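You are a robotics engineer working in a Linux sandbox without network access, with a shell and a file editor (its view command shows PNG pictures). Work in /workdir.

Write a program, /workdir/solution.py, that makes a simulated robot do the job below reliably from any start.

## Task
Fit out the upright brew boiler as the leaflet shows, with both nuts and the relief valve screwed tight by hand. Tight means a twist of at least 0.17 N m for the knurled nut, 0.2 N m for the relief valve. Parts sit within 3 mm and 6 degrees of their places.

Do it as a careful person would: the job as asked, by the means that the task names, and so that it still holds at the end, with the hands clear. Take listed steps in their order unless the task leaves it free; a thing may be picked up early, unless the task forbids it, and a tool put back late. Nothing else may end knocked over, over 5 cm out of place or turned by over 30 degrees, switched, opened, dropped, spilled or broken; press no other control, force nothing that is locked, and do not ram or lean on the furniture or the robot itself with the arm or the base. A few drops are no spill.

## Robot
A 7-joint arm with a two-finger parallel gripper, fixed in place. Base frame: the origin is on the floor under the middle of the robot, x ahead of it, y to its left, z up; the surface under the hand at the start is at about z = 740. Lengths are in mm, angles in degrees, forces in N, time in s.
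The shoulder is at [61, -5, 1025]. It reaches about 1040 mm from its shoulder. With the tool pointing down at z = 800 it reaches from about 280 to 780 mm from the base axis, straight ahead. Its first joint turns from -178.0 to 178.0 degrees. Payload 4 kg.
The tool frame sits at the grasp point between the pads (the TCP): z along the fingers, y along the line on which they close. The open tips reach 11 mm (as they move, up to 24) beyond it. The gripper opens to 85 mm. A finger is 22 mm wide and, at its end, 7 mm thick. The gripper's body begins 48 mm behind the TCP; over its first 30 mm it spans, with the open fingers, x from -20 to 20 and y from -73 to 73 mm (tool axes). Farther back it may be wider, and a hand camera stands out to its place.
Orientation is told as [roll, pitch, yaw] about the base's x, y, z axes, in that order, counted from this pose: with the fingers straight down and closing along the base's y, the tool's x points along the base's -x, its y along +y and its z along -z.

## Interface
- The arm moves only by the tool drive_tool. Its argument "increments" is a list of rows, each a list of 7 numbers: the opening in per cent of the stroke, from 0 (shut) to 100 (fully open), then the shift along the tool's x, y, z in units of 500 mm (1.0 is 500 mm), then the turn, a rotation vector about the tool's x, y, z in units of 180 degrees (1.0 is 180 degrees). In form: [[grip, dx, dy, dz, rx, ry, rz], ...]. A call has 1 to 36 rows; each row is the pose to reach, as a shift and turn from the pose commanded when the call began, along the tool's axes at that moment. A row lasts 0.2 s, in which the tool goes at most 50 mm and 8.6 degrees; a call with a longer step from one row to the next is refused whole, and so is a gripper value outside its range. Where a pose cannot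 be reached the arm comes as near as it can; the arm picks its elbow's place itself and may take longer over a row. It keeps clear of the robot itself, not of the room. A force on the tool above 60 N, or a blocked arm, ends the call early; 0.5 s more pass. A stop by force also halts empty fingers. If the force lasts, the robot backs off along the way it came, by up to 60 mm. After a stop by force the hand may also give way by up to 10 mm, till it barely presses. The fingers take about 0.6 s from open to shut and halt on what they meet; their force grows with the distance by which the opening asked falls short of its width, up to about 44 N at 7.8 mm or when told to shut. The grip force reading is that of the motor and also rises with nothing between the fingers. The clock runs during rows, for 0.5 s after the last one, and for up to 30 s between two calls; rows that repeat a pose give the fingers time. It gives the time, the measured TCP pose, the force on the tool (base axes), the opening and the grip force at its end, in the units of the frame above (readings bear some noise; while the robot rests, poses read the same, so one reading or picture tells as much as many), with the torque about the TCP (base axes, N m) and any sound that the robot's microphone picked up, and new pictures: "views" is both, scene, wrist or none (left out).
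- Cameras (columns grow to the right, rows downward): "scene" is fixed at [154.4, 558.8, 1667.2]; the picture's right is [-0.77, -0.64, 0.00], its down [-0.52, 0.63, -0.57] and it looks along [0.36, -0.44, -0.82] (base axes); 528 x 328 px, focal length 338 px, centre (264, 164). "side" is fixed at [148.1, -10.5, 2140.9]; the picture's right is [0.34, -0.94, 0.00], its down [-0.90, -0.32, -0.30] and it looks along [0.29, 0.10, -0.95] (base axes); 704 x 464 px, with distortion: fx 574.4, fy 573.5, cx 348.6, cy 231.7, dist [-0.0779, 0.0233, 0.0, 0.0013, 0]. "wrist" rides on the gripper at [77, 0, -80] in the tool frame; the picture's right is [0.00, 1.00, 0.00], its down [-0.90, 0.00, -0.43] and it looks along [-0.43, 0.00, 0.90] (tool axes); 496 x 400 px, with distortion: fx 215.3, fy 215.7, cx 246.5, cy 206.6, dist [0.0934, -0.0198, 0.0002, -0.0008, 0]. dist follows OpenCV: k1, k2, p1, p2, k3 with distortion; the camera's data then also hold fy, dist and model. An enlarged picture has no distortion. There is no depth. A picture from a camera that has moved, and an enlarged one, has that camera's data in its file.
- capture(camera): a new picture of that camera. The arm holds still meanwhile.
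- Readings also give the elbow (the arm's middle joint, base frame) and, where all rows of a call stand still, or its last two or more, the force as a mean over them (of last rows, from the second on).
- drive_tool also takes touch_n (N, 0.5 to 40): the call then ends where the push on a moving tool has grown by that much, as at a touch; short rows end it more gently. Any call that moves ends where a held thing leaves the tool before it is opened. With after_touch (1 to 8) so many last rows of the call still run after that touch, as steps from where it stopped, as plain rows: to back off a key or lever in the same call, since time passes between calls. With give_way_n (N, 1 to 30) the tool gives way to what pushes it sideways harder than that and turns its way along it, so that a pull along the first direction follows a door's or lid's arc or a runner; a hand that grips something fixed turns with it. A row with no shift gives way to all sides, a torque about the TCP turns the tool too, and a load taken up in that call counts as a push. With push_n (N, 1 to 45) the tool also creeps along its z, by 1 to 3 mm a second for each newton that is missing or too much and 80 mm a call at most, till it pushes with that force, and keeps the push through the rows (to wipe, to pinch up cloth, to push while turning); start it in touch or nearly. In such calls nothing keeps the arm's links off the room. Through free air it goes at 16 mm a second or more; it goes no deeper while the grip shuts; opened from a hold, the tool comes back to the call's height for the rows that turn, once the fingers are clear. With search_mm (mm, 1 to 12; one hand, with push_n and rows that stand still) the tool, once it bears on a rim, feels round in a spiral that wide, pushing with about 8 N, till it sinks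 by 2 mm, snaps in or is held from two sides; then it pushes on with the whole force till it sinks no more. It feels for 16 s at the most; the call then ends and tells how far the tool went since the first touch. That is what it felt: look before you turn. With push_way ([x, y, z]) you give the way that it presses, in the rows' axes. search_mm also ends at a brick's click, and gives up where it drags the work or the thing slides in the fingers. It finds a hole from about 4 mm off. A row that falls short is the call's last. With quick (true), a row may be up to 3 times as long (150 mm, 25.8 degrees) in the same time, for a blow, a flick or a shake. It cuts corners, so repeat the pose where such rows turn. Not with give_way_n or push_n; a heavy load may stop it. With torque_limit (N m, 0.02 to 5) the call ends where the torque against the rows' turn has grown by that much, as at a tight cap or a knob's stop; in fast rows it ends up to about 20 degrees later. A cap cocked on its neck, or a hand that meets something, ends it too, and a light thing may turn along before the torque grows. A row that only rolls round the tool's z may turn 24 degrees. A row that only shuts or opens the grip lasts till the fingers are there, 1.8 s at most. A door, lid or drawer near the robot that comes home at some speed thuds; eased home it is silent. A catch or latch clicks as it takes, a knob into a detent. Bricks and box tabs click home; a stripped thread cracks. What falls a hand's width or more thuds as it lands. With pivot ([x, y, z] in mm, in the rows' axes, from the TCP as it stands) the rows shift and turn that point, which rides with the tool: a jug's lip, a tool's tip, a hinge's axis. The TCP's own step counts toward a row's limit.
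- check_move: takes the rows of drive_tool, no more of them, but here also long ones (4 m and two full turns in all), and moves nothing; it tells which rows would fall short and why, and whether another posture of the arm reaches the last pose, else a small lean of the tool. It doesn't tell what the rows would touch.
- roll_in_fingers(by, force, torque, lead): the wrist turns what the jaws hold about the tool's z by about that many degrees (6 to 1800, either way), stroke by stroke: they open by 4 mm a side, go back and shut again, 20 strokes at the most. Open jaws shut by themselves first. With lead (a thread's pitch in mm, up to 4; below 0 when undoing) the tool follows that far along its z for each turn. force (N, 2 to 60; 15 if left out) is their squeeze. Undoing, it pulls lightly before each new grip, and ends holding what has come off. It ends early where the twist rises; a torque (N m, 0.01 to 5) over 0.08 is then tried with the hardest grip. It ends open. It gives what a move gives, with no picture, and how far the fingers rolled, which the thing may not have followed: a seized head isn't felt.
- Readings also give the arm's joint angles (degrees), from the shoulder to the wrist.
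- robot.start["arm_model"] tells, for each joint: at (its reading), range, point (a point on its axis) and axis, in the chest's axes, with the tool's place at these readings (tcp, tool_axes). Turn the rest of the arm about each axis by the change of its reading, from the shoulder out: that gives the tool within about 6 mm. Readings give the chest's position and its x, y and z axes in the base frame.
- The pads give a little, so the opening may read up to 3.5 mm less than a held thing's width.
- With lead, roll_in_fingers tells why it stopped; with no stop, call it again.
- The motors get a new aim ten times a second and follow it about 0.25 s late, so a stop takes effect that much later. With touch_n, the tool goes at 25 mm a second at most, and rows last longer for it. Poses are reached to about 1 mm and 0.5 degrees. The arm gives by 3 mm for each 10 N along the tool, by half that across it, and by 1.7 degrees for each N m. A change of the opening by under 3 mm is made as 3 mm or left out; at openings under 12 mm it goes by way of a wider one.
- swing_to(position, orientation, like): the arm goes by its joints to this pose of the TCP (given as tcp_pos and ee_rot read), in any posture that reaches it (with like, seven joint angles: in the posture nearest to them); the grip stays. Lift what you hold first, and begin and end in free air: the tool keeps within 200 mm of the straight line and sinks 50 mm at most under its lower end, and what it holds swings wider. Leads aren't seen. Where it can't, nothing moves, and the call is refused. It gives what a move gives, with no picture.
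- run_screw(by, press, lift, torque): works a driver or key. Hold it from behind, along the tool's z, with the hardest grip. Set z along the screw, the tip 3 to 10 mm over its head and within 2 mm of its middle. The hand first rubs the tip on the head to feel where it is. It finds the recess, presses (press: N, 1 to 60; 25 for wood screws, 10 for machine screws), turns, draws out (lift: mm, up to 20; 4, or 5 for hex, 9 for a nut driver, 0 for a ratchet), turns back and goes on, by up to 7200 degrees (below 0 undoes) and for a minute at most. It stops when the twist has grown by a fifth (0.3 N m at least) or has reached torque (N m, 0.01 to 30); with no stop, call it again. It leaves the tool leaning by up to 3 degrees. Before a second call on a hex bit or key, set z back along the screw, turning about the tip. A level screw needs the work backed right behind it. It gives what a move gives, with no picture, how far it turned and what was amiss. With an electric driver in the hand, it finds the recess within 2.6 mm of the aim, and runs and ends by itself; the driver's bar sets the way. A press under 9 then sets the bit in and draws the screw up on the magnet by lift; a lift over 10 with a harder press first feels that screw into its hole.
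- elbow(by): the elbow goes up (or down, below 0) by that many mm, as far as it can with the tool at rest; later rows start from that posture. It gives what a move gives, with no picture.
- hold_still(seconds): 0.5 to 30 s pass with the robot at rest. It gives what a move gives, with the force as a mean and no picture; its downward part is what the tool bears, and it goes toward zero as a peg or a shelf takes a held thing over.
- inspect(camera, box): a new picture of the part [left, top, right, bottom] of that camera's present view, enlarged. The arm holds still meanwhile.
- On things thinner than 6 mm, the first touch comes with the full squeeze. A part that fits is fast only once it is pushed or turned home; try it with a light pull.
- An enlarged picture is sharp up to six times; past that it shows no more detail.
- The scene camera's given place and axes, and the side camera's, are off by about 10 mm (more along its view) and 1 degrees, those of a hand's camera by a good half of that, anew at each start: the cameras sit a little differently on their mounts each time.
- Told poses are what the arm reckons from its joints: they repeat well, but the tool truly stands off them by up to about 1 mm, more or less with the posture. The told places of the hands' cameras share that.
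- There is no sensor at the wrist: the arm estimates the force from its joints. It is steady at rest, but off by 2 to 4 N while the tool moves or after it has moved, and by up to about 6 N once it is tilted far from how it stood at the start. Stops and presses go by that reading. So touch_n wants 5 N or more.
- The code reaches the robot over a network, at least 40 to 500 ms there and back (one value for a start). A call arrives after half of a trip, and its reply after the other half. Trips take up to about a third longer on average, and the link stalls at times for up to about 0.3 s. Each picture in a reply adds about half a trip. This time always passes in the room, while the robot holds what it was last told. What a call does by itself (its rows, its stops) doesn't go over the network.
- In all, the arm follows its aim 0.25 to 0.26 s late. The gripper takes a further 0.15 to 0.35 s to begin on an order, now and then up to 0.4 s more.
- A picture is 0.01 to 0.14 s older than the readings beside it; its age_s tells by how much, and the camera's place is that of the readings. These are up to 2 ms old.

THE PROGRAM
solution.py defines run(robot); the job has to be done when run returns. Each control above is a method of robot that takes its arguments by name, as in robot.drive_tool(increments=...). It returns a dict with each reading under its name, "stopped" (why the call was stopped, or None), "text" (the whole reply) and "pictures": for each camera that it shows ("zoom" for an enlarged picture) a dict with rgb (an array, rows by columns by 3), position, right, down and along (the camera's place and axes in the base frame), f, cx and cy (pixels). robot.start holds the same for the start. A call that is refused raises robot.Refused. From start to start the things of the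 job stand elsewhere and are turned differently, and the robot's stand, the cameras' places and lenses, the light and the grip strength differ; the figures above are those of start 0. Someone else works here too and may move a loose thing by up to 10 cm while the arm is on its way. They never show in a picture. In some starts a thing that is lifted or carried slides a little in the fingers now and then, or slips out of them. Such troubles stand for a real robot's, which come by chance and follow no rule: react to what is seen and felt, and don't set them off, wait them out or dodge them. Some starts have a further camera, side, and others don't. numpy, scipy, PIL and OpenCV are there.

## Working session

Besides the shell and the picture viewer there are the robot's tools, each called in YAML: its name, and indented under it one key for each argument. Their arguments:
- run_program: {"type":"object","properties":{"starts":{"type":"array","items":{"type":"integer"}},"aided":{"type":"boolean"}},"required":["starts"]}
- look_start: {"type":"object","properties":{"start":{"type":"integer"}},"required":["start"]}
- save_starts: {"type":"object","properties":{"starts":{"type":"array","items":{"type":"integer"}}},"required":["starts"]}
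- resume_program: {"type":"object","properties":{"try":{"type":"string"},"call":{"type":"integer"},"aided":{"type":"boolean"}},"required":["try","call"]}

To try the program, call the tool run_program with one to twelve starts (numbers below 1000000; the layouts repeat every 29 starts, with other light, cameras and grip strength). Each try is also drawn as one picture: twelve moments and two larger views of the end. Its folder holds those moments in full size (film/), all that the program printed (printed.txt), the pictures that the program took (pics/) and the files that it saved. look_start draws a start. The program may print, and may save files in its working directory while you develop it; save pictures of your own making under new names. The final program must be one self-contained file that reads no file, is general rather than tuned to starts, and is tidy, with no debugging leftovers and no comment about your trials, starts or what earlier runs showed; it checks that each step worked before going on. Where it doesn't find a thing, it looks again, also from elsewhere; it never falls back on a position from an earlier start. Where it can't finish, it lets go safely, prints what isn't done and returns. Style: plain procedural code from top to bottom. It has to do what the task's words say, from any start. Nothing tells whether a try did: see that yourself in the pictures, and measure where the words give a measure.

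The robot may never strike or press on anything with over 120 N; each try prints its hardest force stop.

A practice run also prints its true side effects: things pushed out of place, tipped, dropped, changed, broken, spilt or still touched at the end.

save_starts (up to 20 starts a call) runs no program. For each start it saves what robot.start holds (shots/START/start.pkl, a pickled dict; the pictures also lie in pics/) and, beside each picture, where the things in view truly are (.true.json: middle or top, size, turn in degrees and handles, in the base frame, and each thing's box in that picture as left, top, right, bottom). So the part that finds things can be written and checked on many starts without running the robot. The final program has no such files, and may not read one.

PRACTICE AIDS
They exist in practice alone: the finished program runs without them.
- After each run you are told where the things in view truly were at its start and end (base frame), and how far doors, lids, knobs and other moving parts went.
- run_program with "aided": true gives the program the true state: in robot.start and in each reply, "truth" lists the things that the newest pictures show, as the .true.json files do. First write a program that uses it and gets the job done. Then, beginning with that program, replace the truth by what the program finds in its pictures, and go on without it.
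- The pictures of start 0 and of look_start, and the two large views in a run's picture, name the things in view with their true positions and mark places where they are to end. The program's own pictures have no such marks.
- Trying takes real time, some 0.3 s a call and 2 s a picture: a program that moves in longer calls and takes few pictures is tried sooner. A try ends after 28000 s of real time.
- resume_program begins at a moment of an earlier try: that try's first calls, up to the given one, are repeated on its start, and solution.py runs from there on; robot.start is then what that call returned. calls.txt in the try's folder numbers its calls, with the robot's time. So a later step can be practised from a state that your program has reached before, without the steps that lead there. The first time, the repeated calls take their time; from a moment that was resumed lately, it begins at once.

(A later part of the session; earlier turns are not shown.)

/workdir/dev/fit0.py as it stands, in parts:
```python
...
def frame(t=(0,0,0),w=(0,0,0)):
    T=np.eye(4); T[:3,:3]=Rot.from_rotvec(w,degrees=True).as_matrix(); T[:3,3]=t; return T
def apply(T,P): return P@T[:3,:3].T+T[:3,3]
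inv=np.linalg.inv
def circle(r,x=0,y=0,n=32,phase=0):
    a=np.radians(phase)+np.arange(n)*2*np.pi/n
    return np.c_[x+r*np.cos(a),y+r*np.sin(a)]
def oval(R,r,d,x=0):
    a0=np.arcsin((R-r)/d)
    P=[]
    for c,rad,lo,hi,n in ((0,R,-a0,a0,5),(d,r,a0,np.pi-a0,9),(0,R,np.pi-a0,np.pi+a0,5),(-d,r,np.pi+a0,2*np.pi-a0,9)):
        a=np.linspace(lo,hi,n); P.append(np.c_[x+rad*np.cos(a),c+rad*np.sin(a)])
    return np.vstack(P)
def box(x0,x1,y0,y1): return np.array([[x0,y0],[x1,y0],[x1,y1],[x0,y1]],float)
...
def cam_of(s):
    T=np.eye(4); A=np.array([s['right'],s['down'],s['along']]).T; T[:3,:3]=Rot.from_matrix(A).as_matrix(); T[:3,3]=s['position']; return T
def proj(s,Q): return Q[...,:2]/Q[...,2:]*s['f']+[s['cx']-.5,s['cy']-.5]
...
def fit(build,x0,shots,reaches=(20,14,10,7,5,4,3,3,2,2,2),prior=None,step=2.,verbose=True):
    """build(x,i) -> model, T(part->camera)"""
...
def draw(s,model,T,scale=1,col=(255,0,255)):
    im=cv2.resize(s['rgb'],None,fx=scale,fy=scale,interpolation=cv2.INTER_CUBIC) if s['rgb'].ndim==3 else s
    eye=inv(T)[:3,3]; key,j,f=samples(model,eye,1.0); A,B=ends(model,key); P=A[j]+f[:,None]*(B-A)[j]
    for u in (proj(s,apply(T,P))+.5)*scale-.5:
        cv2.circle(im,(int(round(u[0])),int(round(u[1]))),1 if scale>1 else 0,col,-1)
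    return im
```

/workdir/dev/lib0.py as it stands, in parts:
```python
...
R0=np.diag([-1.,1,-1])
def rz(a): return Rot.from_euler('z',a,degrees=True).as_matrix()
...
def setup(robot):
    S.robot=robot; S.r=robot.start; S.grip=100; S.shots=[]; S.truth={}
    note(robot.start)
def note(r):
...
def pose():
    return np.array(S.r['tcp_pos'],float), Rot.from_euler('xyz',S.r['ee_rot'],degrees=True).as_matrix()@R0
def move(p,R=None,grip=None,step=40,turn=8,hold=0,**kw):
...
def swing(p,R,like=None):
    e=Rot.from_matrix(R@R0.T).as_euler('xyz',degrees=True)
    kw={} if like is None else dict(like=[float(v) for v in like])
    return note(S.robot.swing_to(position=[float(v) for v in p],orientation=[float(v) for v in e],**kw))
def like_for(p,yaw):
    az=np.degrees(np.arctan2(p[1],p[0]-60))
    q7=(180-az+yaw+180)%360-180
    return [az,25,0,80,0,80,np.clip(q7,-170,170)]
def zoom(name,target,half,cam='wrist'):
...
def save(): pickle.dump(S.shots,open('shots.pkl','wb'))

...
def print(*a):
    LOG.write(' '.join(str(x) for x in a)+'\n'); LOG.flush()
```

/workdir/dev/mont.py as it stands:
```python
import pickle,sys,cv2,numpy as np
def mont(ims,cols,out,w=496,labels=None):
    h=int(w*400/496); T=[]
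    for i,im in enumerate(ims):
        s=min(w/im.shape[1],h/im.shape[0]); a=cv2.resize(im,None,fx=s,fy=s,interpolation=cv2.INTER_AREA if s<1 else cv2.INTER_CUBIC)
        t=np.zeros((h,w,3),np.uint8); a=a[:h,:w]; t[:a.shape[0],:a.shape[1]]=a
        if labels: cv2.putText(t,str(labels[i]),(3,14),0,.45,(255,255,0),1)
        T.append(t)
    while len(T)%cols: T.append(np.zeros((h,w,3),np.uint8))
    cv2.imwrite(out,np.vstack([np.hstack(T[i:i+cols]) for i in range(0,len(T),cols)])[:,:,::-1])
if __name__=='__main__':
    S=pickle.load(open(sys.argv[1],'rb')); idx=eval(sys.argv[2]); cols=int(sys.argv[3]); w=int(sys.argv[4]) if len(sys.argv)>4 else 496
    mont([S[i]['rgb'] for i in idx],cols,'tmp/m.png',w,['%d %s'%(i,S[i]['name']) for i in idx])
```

View /workdir/tmp/m.png

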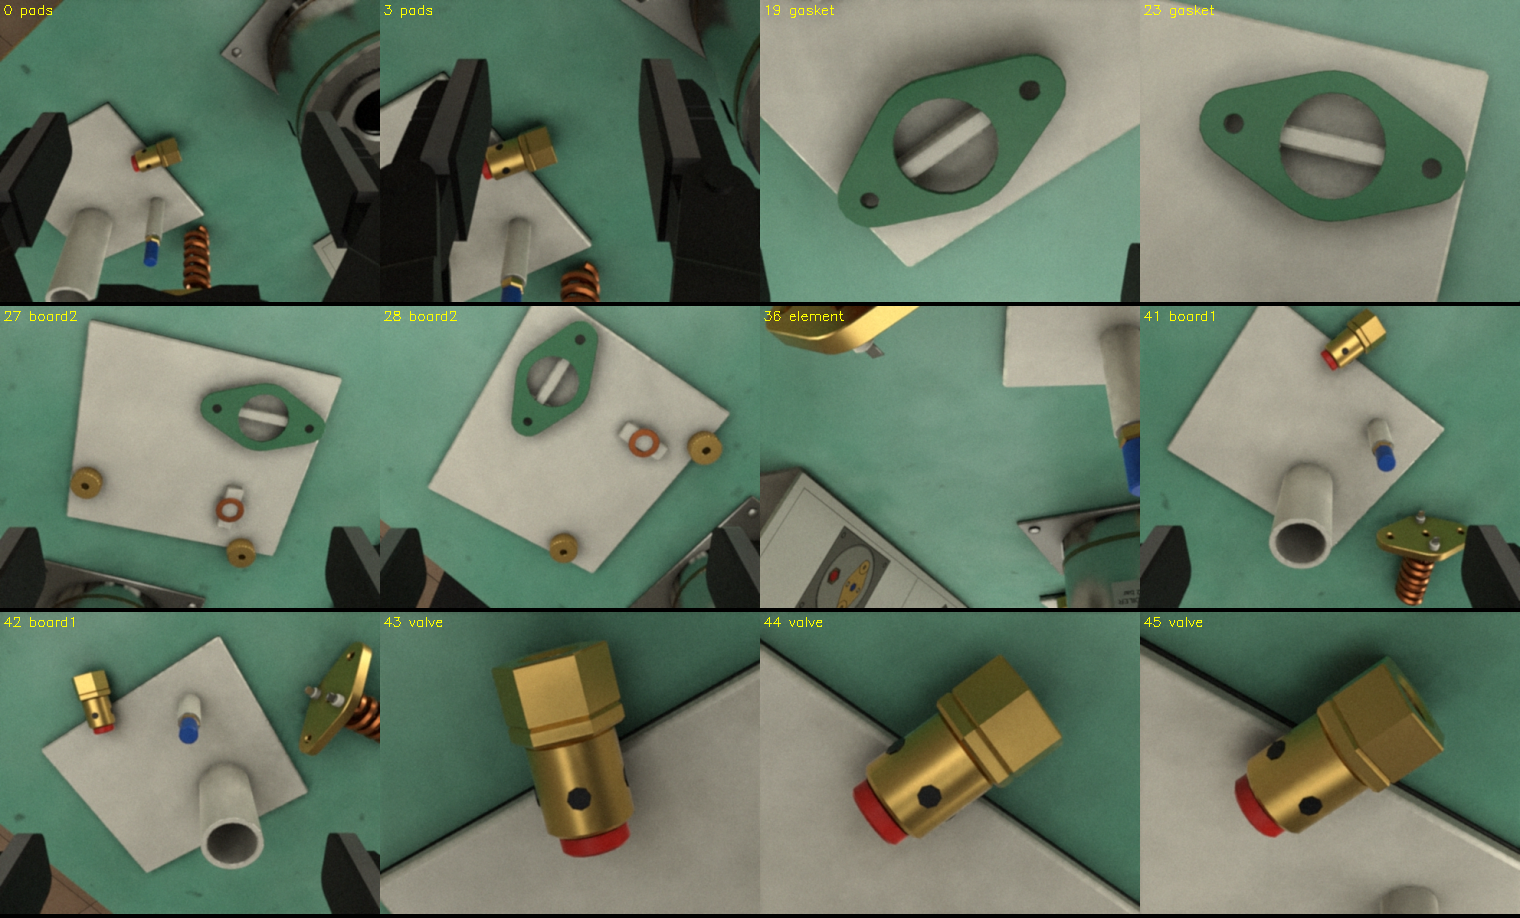

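```bash
cd /workdir; d=runs/005_start7; python3 dev/mont.py $d/shots.pkl "[32,33,34,35]" 4 300; grep element $d/log.txt | cut -c1-150; cat > dev/f2.py <<'EOF'
import sys; sys.path.insert(0,'dev')
from fit0 import *; from mont import mont
S=pickle.load(open('runs/005_start7/shots.pkl','rb'))[6:19]
names='x y z yaw cx cy cz rx ry rz fs lidr lidz fx fR fr fd fz studd studr studz portr nx bossr bossz nipr nipz bx by bz'.split()
x0=[532,48,740,13, 0,0,0,0,0,0,0, 65,119,-22,27,13,35.5,126, 36,2.9,153,20.3, 41.5,13.5,127.5,5.2,141.5,85,70,4]
def build(x,i):
    p=dict(zip(names,x)); g=lambda k:p[k]
    m=[(circle(g('lidr'),n=48),10,g('lidz'),'to'),(oval(g('fR'),g('fr'),g('fd'),g('fx')),119,g('fz'),'to'),(circle(g('portr'),g('fx')),0,g('fz'),'th')]
    m+=[(circle(g('studr'),g('fx'),s*g('studd'),16),g('fz'),g('studz'),'tso') for s in (-1,1)]
    m+=[(circle(g('bossr'),g('nx'),0,6),119,g('bossz'),'to'),(circle(g('nipr'),g('nx'),0,24),g('bossz'),g('nipz'),'to'),(box(-g('bx'),g('bx'),-g('by'),g('by')),0,g('bz'),'to')]
    return m,np.diag([1+g('fs')/100,1+g('fs')/100,1,1])@inv(cam_of(S[i])@frame(x[4:7],x[7:10]))@frame(x[:3],(0,0,x[3]))
if __name__=='__main__':
    x=fit(build,x0,S,reaches=(40,30,24,20,14,10,10,7),prior=[10]*4+[10]*3+[2]*3+[.001]*20)
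    print(dict(zip(names,np.round(x,2).tolist())))
    x=fit(build,x,S,reaches=(10,7,5,4,3,3,2,2),prior=[10]*4+[10]*3+[2]*3+[.001]+[3]*18+[.001])
    print(dict(zip(names,np.round(x,2).tolist())))
    x2=fit(build,x,S,reaches=(5,4,3,3,2,2),prior=[10]*4+[10]*3+[2]*3+[2]+[3]*18+[.001])
    print(dict(zip(names,np.round(x2,2).tolist())))
    for i in range(len(S)):
        y=fit(lambda y,_:build(np.r_[y,x[4:]],i),x[:4],S[i:i+1],reaches=(5,4,3,2,2),verbose=False); print(i,np.round(y-x[:4],2))
EOF
python3 dev/f2.py
```

```text
element -60 [ 639.7 -216.1  911.6] [640.7, -215.6, 913.0] [0.2, -0.3, -59.8] [-29.6, 50.3, -22.2, 56.3, 17.4, 75.9, 130.9] 132.6
element -130 [ 644.9 -216.5  911.6] [645.2, -216.7, 912.1] [-0.2, -0.1, -129.9] [-23.6, 50.0, -7.9, 54.3, 6.3, 76.3, 67.1] 137.5
element -200 [ 646.3 -221.5  911.6] [645.7, -221.9, 912.2] [0.0, 0.0, 159.7] [-18.3, 49.7, 6.2, 54.3, -4.8, 76.3, 3.2] 142.3
element -280 [ 641.2 -224.5  911.6] [640.5, -225.4, 912.0] [0.0, -0.1, 80.0] [-12.3, 49.9, 21.9, 55.9, -17.1, 77.0, -69.2] 147.3
element -280 [ 626.2 -309.7  892.2] [626.4, -309.3, 891.8] [0.0, -35.2, 79.9] [-42.9, 76.5, -8.0, 9.9, -23.9, 110.6, -65.5] 152.2
inliers 0.54 med 0.75
{'x': 532.7, 'y': 47.95, 'z': 739.18, 'yaw': 12.64, 'cx': 3.84, 'cy': 2.4, 'cz': -9.49, 'rx': 0.14, 'ry': -0.89, 'rz': 0.35, 'fs': -0.0, 'lidr': 65.0, 'lidz': 119.0, 'fx': -22.0, 'fR': 27.0, 'fr': 13.0, 'fd': 35.5, 'fz': 126.0, 'studd': 36.0, 'studr': 2.9, 'studz': 153.0, 'portr': 20.3, 'nx': 41.5, 'bossr': 13.5, 'bossz': 127.5, 'nipr': 5.2, 'nipz': 141.5, 'bx': 85.0, 'by': 70.0, 'bz': 4.0}
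inliers 0.72 med 0.44
{'x': 532.9, 'y': 47.87, 'z': 738.86, 'yaw': 12.7, 'cx': 3.71, 'cy': 1.87, 'cz': -8.71, 'rx': 0.03, 'ry': -0.86, 'rz': 0.3, 'fs': -0.0, 'lidr': 65.07, 'lidz': 118.78, 'fx': -22.14, 'fR': 26.72, 'fr': 12.75, 'fd': 35.17, 'fz': 127.08, 'studd': 35.97, 'studr': 2.79, 'studz': 152.63, 'portr': 20.17, 'nx': 40.88, 'bossr': 13.61, 'bossz': 128.09, 'nipr': 5.15, 'nipz': 142.05, 'bx': 83.78, 'by': 69.24, 'bz': 4.0}
inliers 0.72 med 0.44
{'x': 532.91, 'y': 47.87, 'z': 738.82, 'yaw': 12.71, 'cx': 3.69, 'cy': 1.9, 'cz': -8.56, 'rx': 0.04, 'ry': -0.86, 'rz': 0.3, 'fs': -0.07, 'lidr': 65.07, 'lidz': 118.84, 'fx': -22.14, 'fR': 26.72, 'fr': 12.77, 'fd': 35.13, 'fz': 127.13, 'studd': 35.97, 'studr': 2.79, 'studz': 152.64, 'portr': 20.17, 'nx': 40.87, 'bossr': 13.6, 'bossz': 128.15, 'nipr': 5.15, 'nipz': 142.1, 'bx': 83.79, 'by': 69.27, 'bz': 4.0}
0 [ 0.05  0.14  0.03 -0.17]
1 [ 0.33 -0.37 -0.31 -0.15]
2 [ 0.02 -0.01  0.41 -0.04]
3 [ 0.05 -0.19 -0.03  0.18]
4 [ 0.03 -0.06 -0.12  0.15]
5 [-0.05  0.3  -0.17  0.24]
6 [-0.4  -0.22 -0.13  0.13]
7 [ 0.15 -0.03  0.13  0.04]
8 [-0.22  0.22 -0.17  0.01]
9 [ 0.    0.04 -0.35 -0.06]
10 [-0.02  0.01 -0.15  0.02]
11 [-0.05 -0.07 -0.1   0.05]
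12 [-0.    0.1  -0.24  0.01]
```

View /workdir/tmp/m.png

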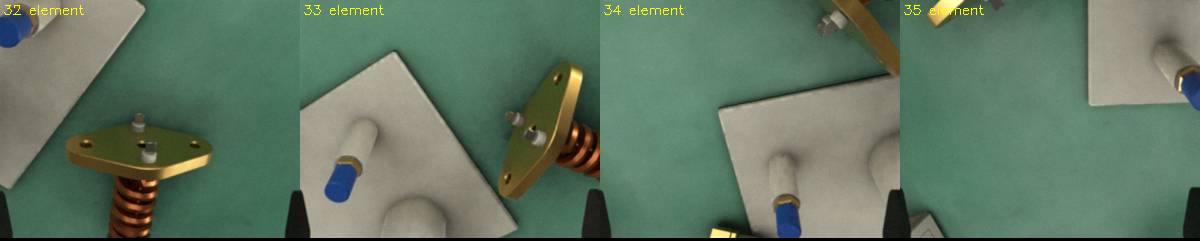

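```bash
cd /workdir; cat > dev/f3.py <<'EOF'
import sys; sys.path.insert(0,'dev')
from fit0 import *; from mont import mont
A=pickle.load(open('runs/005_start7/shots.pkl','rb'))
D=frame([3.71,1.87,-8.71],[.03,-.86,.3])
c,s=np.cos(np.radians(25.46)),np.sin(np.radians(25.46))
MOUNT=np.eye(4); MOUNT[:3,:3]=np.array([[0,1,0],[-c,0,-s],[-s,0,c]]).T; MOUNT[:3,3]=[77,0,-80]
ims=[]
for i in range(6):
    sh=A[i]; gap=sh['gap']
    def build(x,_):
        g,t,tip,L,y0=x
        m=[(box(10.9,11,y0+g/2,y0+g/2+t),tip-L,tip,'tbsc'),(box(10.9,11,y0-g/2-t,y0-g/2),tip-L,tip,'tbsc')]
        return m,inv(MOUNT@D)
    tip0=11+13*np.sqrt(max(0,1-(gap/88)**2))*(1-(gap/85.1)**3)**.5
    tip0=24.3-13.3*(gap/85.1)**2.3
    x=fit(build,[gap,5,tip0,37,0],[sh],reaches=(14,10,7,5,4,3,3,2,2),step=.7)
    print(gap,np.round(x,2))
    if i in(0,3): ims.append(draw(dict(sh,rgb=(255*(sh['rgb']/255.)**.6).astype(np.uint8)),*build(x,0),2))
mont(ims,2,'tmp/m.png',750)
EOF
python3 dev/f3.py
```

```text
inliers 0.93 med 0.14
85.1 [88.16  5.24  8.09 34.09  0.23]
inliers 0.92 med 0.12
68.3 [71.23  5.19 13.96 34.02  0.25]
inliers 0.78 med 0.25
55.1 [55.32  6.64 17.05 33.92  0.24]
inliers 0.85 med 0.18
38.3 [38.37  6.61 19.69 33.81  0.26]
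inliers 0.84 med 0.16
25.1 [25.39  6.61 20.88 33.87  0.27]
inliers 0.85 med 0.19
14.5 [14.35  6.63 21.28 33.79  0.27]
```

View /workdir/tmp/m.png

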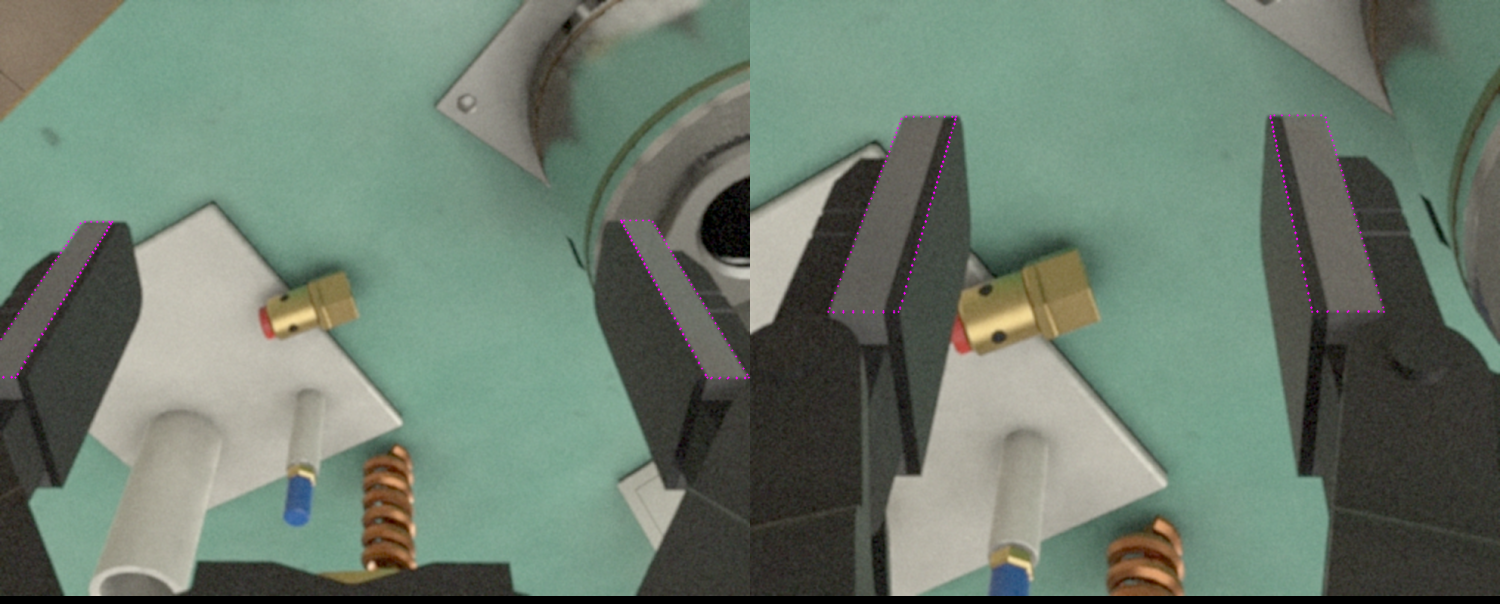

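```bash
cd /workdir; cat > dev/f4.py <<'EOF'
import sys; sys.path.insert(0,'dev')
from fit0 import *; from mont import mont
A=pickle.load(open('runs/005_start7/shots.pkl','rb')); B=pickle.load(open('runs/004_start0/shots.pkl','rb'))
DA=frame([3.71+.25,1.87,-8.71],[.03,-.86,.3])
BO=[(circle(65.07,n=48),10,117.7,'to'),(oval(26.72,12.75,35.17,-22.1),119,126,'to'),(circle(20.17,-22.1),0,126,'th')]+[(circle(2.8,-22.1,s*36,16),126,151.6,'tso') for s in (-1,1)]+[(circle(13.6,40.9,0,6),119,127,'to'),(circle(5.15,40.9,0,24),127,141,'to')]
x=fit(lambda x,i:(BO,inv(cam_of(B[i])@frame(x[4:7],x[7:10]))@frame(x[:3],(0,0,x[3]))),[587.6,161.8,740,20.9,-3.3,-5.5,5,0,-.36,.33],B[:8],reaches=(10,7,5,4,3,2,2))
print(np.round(x,2)); DB=frame(x[4:7],x[7:10])
ims=[]
def part(name,shots,Ds,poses,which,dims,mk,show,reaches=(30,20,14,10,7),free=[10]*6):
    names=list(dims); n=len(poses)
    def build(x,i):
        k=which[i]; q=x[6*k:6*k+6]
        return mk(dict(zip(names,x[6*n:]))),inv(cam_of(shots[i])@Ds[i])@frame(q[:3])@frame((0,0,0),q[3:])@poses[k]
    x0=np.r_[np.zeros(6*n),list(dims.values())]
    for k in range(n):
        x0[6*k:6*k+3]=poses[k][:3,3]; poses[k]=poses[k].copy(); poses[k][:3,3]=0
    x=fit(build,x0,shots,reaches=reaches,prior=list(free)*n+[.001]*len(names),step=1,verbose=False)
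    x=fit(build,x,shots,reaches=(10,7,5,4,3,3,2,2),prior=list(free)*n+[1]*len(names),step=1)
    print(name,np.round(x[:6*n],2).tolist(),dict(zip(names,np.round(x[6*n:],2).tolist())))
    for i in show: ims.append(draw(shots[i],*build(x,i),2))
def P(x,y,z,yaw): return frame((x,y,z),(0,0,yaw))
flat=[10,10,10,.001,.001,10]
if __name__=='__main__':
  part('gasket',A[19:24]+[B[9]],[DA]*5+[DB],[P(538.7,323,756,-73),P(574,465,756,-77)],[0]*5+[1],dict(R=27,r=13,d=35.5,H=19,h=3.5,hd=36),
     lambda p:[(oval(p['R'],p['r'],p['d']),0,3,'tbo'),(circle(p['H']),0,3,'th')]+[(circle(p['h'],0,s*p['hd'],16),0,3,'th') for s in(-1,1)],[3],free=flat)
  part('washer',A[24:27]+B[10:12],[DA]*3+[DB]*2,[P(560.7,240,756,0),P(591,382,756,0)],[0]*3+[1]*2,dict(R=12,h=6.7,t=2),
     lambda p:[(circle(p['R']),0,p['t'],'tbo'),(circle(p['h']),0,p['t'],'th')],[2],free=flat[:5]+[.001])
  part('nut',A[29:32]+B[12:14],[DA]*3+[DB]*2,[P(445.7,203,748,0),P(351,418,740,0)],[0]*3+[1]*2,dict(R=12,h=3.5,t=12),
     lambda p:[(circle(p['R']),0,p['t'],'tbso'),(circle(p['h']),0,p['t'],'th')],[2,4],free=flat[:5]+[.001])
  part('element',B[14:18],[DB]*4,[P(607,-189,825,31)],[0]*4,dict(R=27,r=13,d=35.5,H=4.2,h=4.2,hd=36,t=6,tr=4.5,tx=19,tz=6,cr=14,c0=-85),
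     lambda p:[(oval(p['R'],p['r'],p['d']),-p['t'],0,'tbo'),(circle(p['H'],n=16),-6,0,'th')]+[(circle(p['h'],0,s*p['hd'],16),-6,0,'th') for s in(-1,1)]+[(circle(p['tr'],s*p['tx'],0,16),0,p['tz'],'tbso') for s in(-1,1)]+[(circle(p['cr']),p['c0'],-15,'so')],[0,3],free=flat)
  part('probe',A[37:41]+B[18:20],[DA]*4+[DB]*2,[P(566.7,-215,822,-98),P(628,-14,822,-86)],[0]*4+[1]*2,dict(R=6.7,h=18,xr=8,xh=22,hr=8.5,hz=22),
     lambda p:[(circle(p['R'],n=16),-p['h'],0,'tbso'),(circle(p['xr'],n=6),-p['xh'],-p['h'],'tbsco'),(circle(p['hr'],n=16),-74,-p['hz'],'tso')],[3,5],free=flat)
  mont(ims,4,'tmp/m.png',440)
EOF
python3 dev/f4.py
```

```text
inliers 0.69 med 0.47
[ 5.8764e+02  1.6175e+02  7.4057e+02  2.0820e+01 -2.8400e+00 -5.1300e+00
  9.9300e+00  1.0000e-02 -4.7000e-01  4.2000e-01]
inliers 0.58 med 0.58
gasket [539.17, 323.42, 755.66, 0.0, -0.0, 0.12, 573.38, 465.78, 756.27, 0.0, -0.0, -0.06] {'R': 27.01, 'r': 12.45, 'd': 35.84, 'H': 18.86, 'h': 3.43, 'hd': 36.03}
inliers 0.64 med 0.52
washer [560.64, 240.8, 756.41, 0.0, 0.0, 0.0, 590.71, 382.09, 757.3, -0.0, -0.0, 0.0] {'R': 11.98, 'h': 6.99, 't': 1.02}
inliers 0.41 med 0.91
nut [445.63, 203.05, 747.51, 0.0, 0.0, -0.0, 350.48, 418.01, 740.3, -0.0, 0.0, 0.0] {'R': 11.99, 'h': 3.44, 't': 12.09}
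inliers 0.31 med 0.60
element [607.28, -189.17, 826.17, 0.0, 0.0, -0.1] {'R': 26.88, 'r': 12.36, 'd': 36.29, 'H': 3.84, 'h': 4.13, 'hd': 36.67, 't': 4.9, 'tr': 4.22, 'tx': 19.22, 'tz': 7.33, 'cr': 15.34, 'c0': -85.0}
inliers 0.50 med 0.56
probe [566.85, -215.75, 821.27, -0.0, 0.0, -4.25, 627.88, -14.37, 821.65, -0.0, -0.0, -0.1] {'R': 6.93, 'h': 18.4, 'xr': 7.83, 'xh': 20.59, 'hr': 8.68, 'hz': 24.42}
```

View /workdir/tmp/m.png

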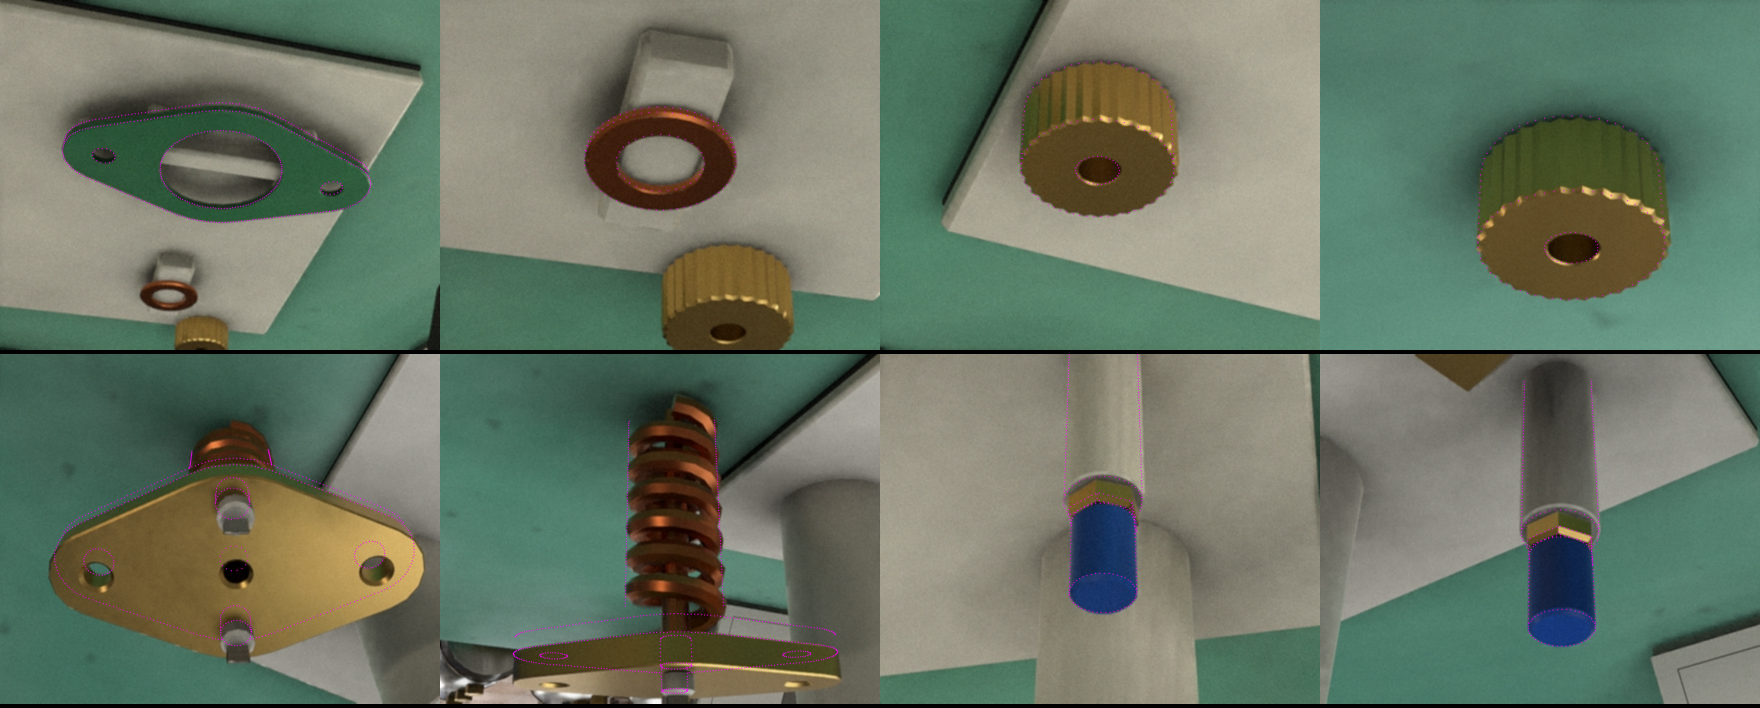

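```bash
cd /workdir; cat > dev/f5.py <<'EOF'
exec(open('dev/f4.py').read().split("if __name__")[0])
part('gasket',A[19:24]+[B[9]],[DA]*5+[DB],[P(539.2,323.4,758.6,-73),P(573.4,465.8,759.2,-77)],[0]*5+[1],dict(R=27,r=12.5,d=36,H=19,h=3.5,hd=36,t=2),
     lambda p:[(oval(p['R'],p['r'],p['d']),-p['t'],0,'tbo'),(circle(p['H']),-3,0,'th')]+[(circle(p['h'],0,s*p['hd'],16),-3,0,'th') for s in(-1,1)],[],reaches=(5,),free=flat)
part('element',B[14:18],[DB]*4,[P(607,-189,831.5,31)],[0]*4,dict(R=27,r=12.5,d=36,H=4.2,h=4.2,hd=36,t=6,tr=4.3,tx=18.5,tz=4,cr=15),
     lambda p:[(oval(p['R'],p['r'],p['d']),-p['t'],0,'tbo'),(circle(p['H'],n=16),-6,0,'th')]+[(circle(p['h'],0,s*p['hd'],16),-6,0,'th') for s in(-1,1)]+[(circle(p['tr'],s*p['tx'],0,16),0,p['tz'],'tbso') for s in(-1,1)]+[(circle(p['cr']),-91,-20,'so')],[0,3],free=flat)
def lying(c,yaw,tilt,roll,h):
    T=frame(c,(0,0,yaw))@frame(w=(0,tilt,0))@frame(w=(0,0,roll))@frame((0,0,-h)); return T
def valve(p): return [(circle(p['X'],n=6),0,p['xh'],'tbsco'),(circle(p['R']),p['xh'],p['bh'],'tso'),(circle(p['c']),p['bh'],p['ch'],'tso'),(circle(p['bore']),0,1,'bh')]
# start 0: cap points to +y roughly
best=[]
for nm,sh,D,c,tilt in (('v0',B[20:22],DB,(586,0,760),93),('v7',A[43:47],DA,(508.7,-162,758),78)):
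    res=[]
    for yaw in range(0,360,10):
        for roll in (0,20,40):
            T=lying(c,yaw,tilt,roll,25); m=valve(dict(X=14.4,xh=20,R=11.5,bh=44,c=8.5,ch=50,bore=6.5)); sc=0
            for s in sh:
                Tc=inv(cam_of(s)@D)@T; u=proj(s,apply(Tc,np.array([[0,0,48.],[0,0,47],[0,0,49]]))).astype(int)
                px=s['rgb'][np.clip(u[:,1],0,393),np.clip(u[:,0],0,495)].astype(float); sc+=(px[:,0]/(px[:,1]+10)).sum()
            res.append((sc,yaw,roll))
    yaw=np.mean([r[1] for r in sorted(res)[-6:]]); print(nm,yaw)
    part(nm,sh,[D]*len(sh),[lying(c,yaw,tilt,30,25)],[0]*len(sh),dict(X=14.4,xh=20,R=11.5,bh=44,c=8.5,ch=50,bore=6.5),valve,[0,1] if nm=='v0' else [2])
part('board1',A[41:43],[DA]*2,[P(514.7,-258,740,-98)],[0]*2,dict(a=85,b=95,t=8,tx=40,ty=45,tr=20,tz=100,px=-50,py=45,ti=16),
     lambda p:[(box(-p['a'],p['a'],-p['b'],p['b']),0,p['t'],'tbo'),(circle(p['tr'],p['tx'],p['ty']),8,p['tz'],'tso'),(circle(p['ti'],p['tx'],p['ty']),8,p['tz'],'th'),(circle(8.7,p['px'],p['py']),8,57,'so')],[0,1],free=flat)
part('board2',A[27:29],[DA]*2,[P(509.7,267,740,-73)],[0]*2,dict(a=85,b=95,t=8),
     lambda p:[(box(-p['a'],p['a'],-p['b'],p['b']),0,p['t'],'tbo')],[0],free=flat)
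for n,b,y,p in (('probe',(514,-258),-98,(566,-215)),('gasket',(509,267),-73,(538,323)),('washer',(509,267),-73,(560,240))):
    print(n,np.round(apply(inv(P(*b,0,y)),np.array([*p,0.])),1))
mont(ims,4,'tmp/m.png',440)
EOF
python3 dev/f5.py
```

```text
inliers 0.69 med 0.47
[ 5.8764e+02  1.6175e+02  7.4057e+02  2.0820e+01 -2.8400e+00 -5.1300e+00
  9.9300e+00  1.0000e-02 -4.7000e-01  4.2000e-01]
inliers 0.62 med 0.54
gasket [539.16, 323.42, 758.57, 0.0, -0.0, 0.08, 573.27, 465.8, 759.29, -0.0, -0.0, -0.06] {'R': 26.98, 'r': 12.38, 'd': 35.96, 'H': 18.71, 'h': 3.42, 'hd': 36.07, 't': 1.84}
inliers 0.63 med 0.50
element [606.84, -188.95, 834.92, -0.0, 0.0, -0.56] {'R': 26.89, 'r': 12.5, 'd': 35.81, 'H': 4.54, 'h': 4.24, 'hd': 36.43, 't': 8.64, 'tr': 4.54, 'tx': 18.07, 'tz': 5.67, 'cr': 15.72}
v0 105.0
inliers 0.69 med 0.32
v0 [592.62, -24.04, 761.69, -0.31, 0.31, 0.38] {'X': 14.52, 'xh': 20.05, 'R': 11.51, 'bh': 44.04, 'c': 8.7, 'ch': 49.81, 'bore': 6.5}
v7 240.0
inliers 0.57 med 0.57
v7 [520.25, -140.5, 752.91, 0.06, -0.3, 4.12] {'X': 14.62, 'xh': 19.2, 'R': 11.45, 'bh': 43.66, 'c': 8.48, 'ch': 49.46, 'bore': 7.48}
inliers 0.70 med 0.18
board1 [516.04, -258.83, 744.59, -0.0, -0.0, -0.41] {'a': 85.28, 'b': 95.29, 't': 1.85, 'tx': 39.24, 'ty': 39.96, 'tr': 18.22, 'tz': 97.5, 'px': -50.34, 'py': 45.51, 'ti': 14.03}
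inliers 0.90 med 0.16
board2 [510.23, 267.89, 743.62, 0.0, -0.0, -0.37] {'a': 84.91, 'b': 95.04, 't': 2.97}
probe [-49.8  45.5   0. ]
gasket [-45.1  44.1   0. ]
washer [40.7 40.9  0. ]
```

View /workdir/tmp/m.png

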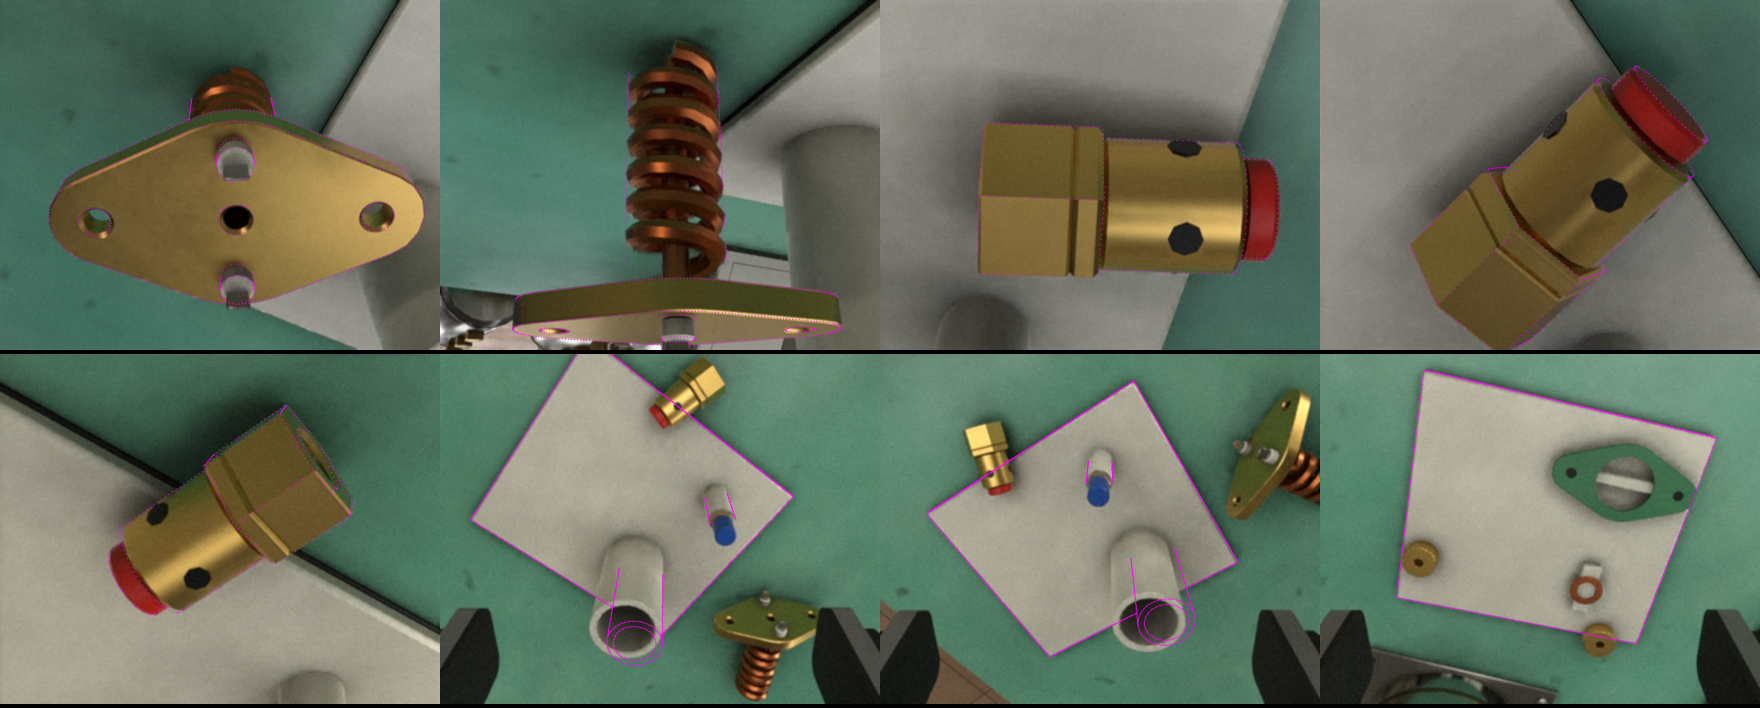

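```bash
cd /workdir; cat > dev/e3.py <<'EOF'
def tip(g): return float(np.interp(g,[0,14.5,25.1,38.3,55.1,68.3,85.1],[24.1,24.2,23.8,22.6,19.95,16.9,11]))
def st(tag):
    r=S.r; print(tag,r['t'],r['tcp_pos'],r['ee_rot'],'F',r['force'],'T',r['wrist_torque'],'gap',r['finger_gap'],r['gripper_force'],r['stopped'],[l for l in r['text'].split('\n') if not any(l.startswith(k) for k in('t:','tcp_pos','ee_rot','force','mean force','wrist_t','finger_gap','gripper_f','joint','elbow','chest'))])
def tr(name):
    print('   truth',[(t['centre'],t['yaw'],t['tilt'],t['foot_top_z']) for t in S.truth[name]])
def exact(p,R):
    move(p,R,hold=1)
    for i in range(3):
        if np.linalg.norm(pose()[0]-p)<.25: break
        move(p,R,hold=1)
def over(p,yaw,z=980):
    p0,Ra=pose(); move([p0[0],p0[1],z]); R=rz(yaw)@R0
    y0=S.r['ee_rot'][2]
    move([p[0],p[1],z],R); return R
def pick(name,p,yaw,width,zt,squeeze,z=930):
    R=over(p,yaw,z); move(pose()[0],grip=(width+14)/.85,hold=2)
    q=np.array([p[0],p[1],zt+tip(width)]); exact(q+[0,0,15],R); exact(q,R); st('at '+name)
    move(q,R,grip=max(0,(width-squeeze)/.85),hold=3); st('shut'); move(q+[0,0,60],R,step=15); st('lift'); zoom('held '+name,pose()[0]+[0,0,-18],max(width*.9,25)); tr(name)
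    return R
def run(robot):
    setup(robot)
    B=np.array([587.64,161.75]); by=20.82
    def on(x,y,z): return np.r_[B+(rz(by)@[x,y,0])[:2],z]
    swing([500,300,980],rz(0)@R0,like_for([500,300],0))
    pick('flange gasket',[573.3,465.8],12.94,54,754.5,3)
    R=over(on(-22,0,0),by-90); q=on(-22,0,866+.5+tip(54))
    exact(q+[0,0,35],R); zoom('gasket over',q,60); st('over')
    move(q,R,step=3,touch_n=6); st('down'); move(pose()[0],grip=66/.85,hold=3); move(q+[0,0,70],R); zoom('gasket on',q-[0,0,20],60); tr('flange gasket')
    pick('coiled heating element',[606.84,-188.95],30.44-90,54,827,54,z=990)
    R=over(on(-22,0,0),by-90,1020); q=on(-22,0,868.5+1+tip(54))
    exact(q+[0,0,100],R); st('over'); move(q+[0,0,35],R,step=5,touch_n=6); st('in'); exact(q+[0,0,35],R); zoom('el over',q,60)
    move(q-[0,0,3],R,step=3,touch_n=6); st('down'); move(pose()[0],grip=66/.85,hold=3); move(q+[0,0,70],R); zoom('el on',q-[0,0,10],60); tr('coiled heating element')
    for n,s in (([350.5,418],1),([392.8,314],-1)):
        pick('knurled nut',n,-60,24.5,742,25)
        R=over(on(-22,36*s,0),by-90,960); q=on(-22,36*s,893+2+tip(25))
        exact(q+[0,0,8],R); zoom('nut over',q-[0,0,20],30); st('over')
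        move(q-[0,0,10],R,step=2,touch_n=5); st('touch'); zoom('nut touch',q-[0,0,20],30); tr('knurled nut')
        for k in range(6):
            note(robot.roll_in_fingers(by=720,force=15,torque=.3,lead=1.0)); st('roll'); zoom('nut roll',q-[0,0,20],30); tr('knurled nut')
            if k==0: print(S.r['text'])
            if pose()[0][2]<q[2]-22 or 'twist' in S.r['text']: break
    save()
EOF
cat dev/lib0.py dev/e3.py > solution.py
```

```text
(no output)
```

run_program:
  starts: [0]
  aided: true

```text
start 0: the program crashed; ended at 324 s after 109 calls; force stops 0; side effects: none; picture: runs/006_start0/film.png
truly, at the start (base frame, mm): upright brew boiler middle [588.0, 162.0, 816.0], turned 21.0 degrees; flange gasket middle [574.0, 465.0, 757.0], turned -77.0 degrees; coiled heating element middle [607.0, -189.0, 790.0], turned 31.0 degrees; thermostat probe middle [628.0, -14.0, 787.0], turned -86.0 degrees; copper washer middle [591.0, 382.0, 757.0], turned -77.0 degrees; knurled nut middle [351.0, 418.0, 746.0], turned 62.0 degrees; knurled nut middle [393.0, 314.0, 746.0], turned 101.0 degrees; relief valve middle [586.0, 0.0, 760.0], turned -164.0 degrees; kitting board middle [587.0, -67.0, 790.0], turned -86.0 degrees
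truly, at the end (base frame, mm): upright brew boiler middle [588.0, 162.0, 816.0], turned 21.0 degrees; flange gasket middle [568.0, 153.0, 867.0], turned -159.0 degrees; coiled heating element middle [567.0, 154.0, 833.0], turned 21.0 degrees; thermostat probe middle [628.0, -14.0, 787.0], turned -86.0 degrees; copper washer middle [591.0, 382.0, 757.0], turned -77.0 degrees; knurled nut middle [554.0, 187.0, 884.0], turned 49.0 degrees; knurled nut middle [393.0, 314.0, 746.0], turned 101.0 degrees; relief valve middle [586.0, 0.0, 760.0], turned -164.0 degrees; kitting board middle [542.0, 411.0, 748.0], turned -77.0 degrees; kitting board middle [587.0, -67.0, 790.0], turned -86.0 degrees; leaflet middle [858.0, 161.0, 873.0], turned -89.0 degrees
Traceback (most recent call last):
  File "solution.py", line 106, in run
    move(q-[0,0,10],R,step=2,touch_n=5); st('touch'); zoom('nut touch',q-[0,0,20],30); tr('knurled nut')
    ~~~~^^^^^^^^^^^^^^^^^^^^^^^^^^^^^^^
  File "solution.py", line 32, in move
    r=note(S.robot.drive_tool(increments=[[float(v) for v in q] for q in rows],**kw))
           ~~~~~~~~~~~~~~~~~~^^^^^^^^^^^^^^^^^^^^^^^^^^^^^^^^^^^^^^^^^^^^^^^^^^^^^^^
Refused: the rows must be a list of 1 to 36 entries
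```

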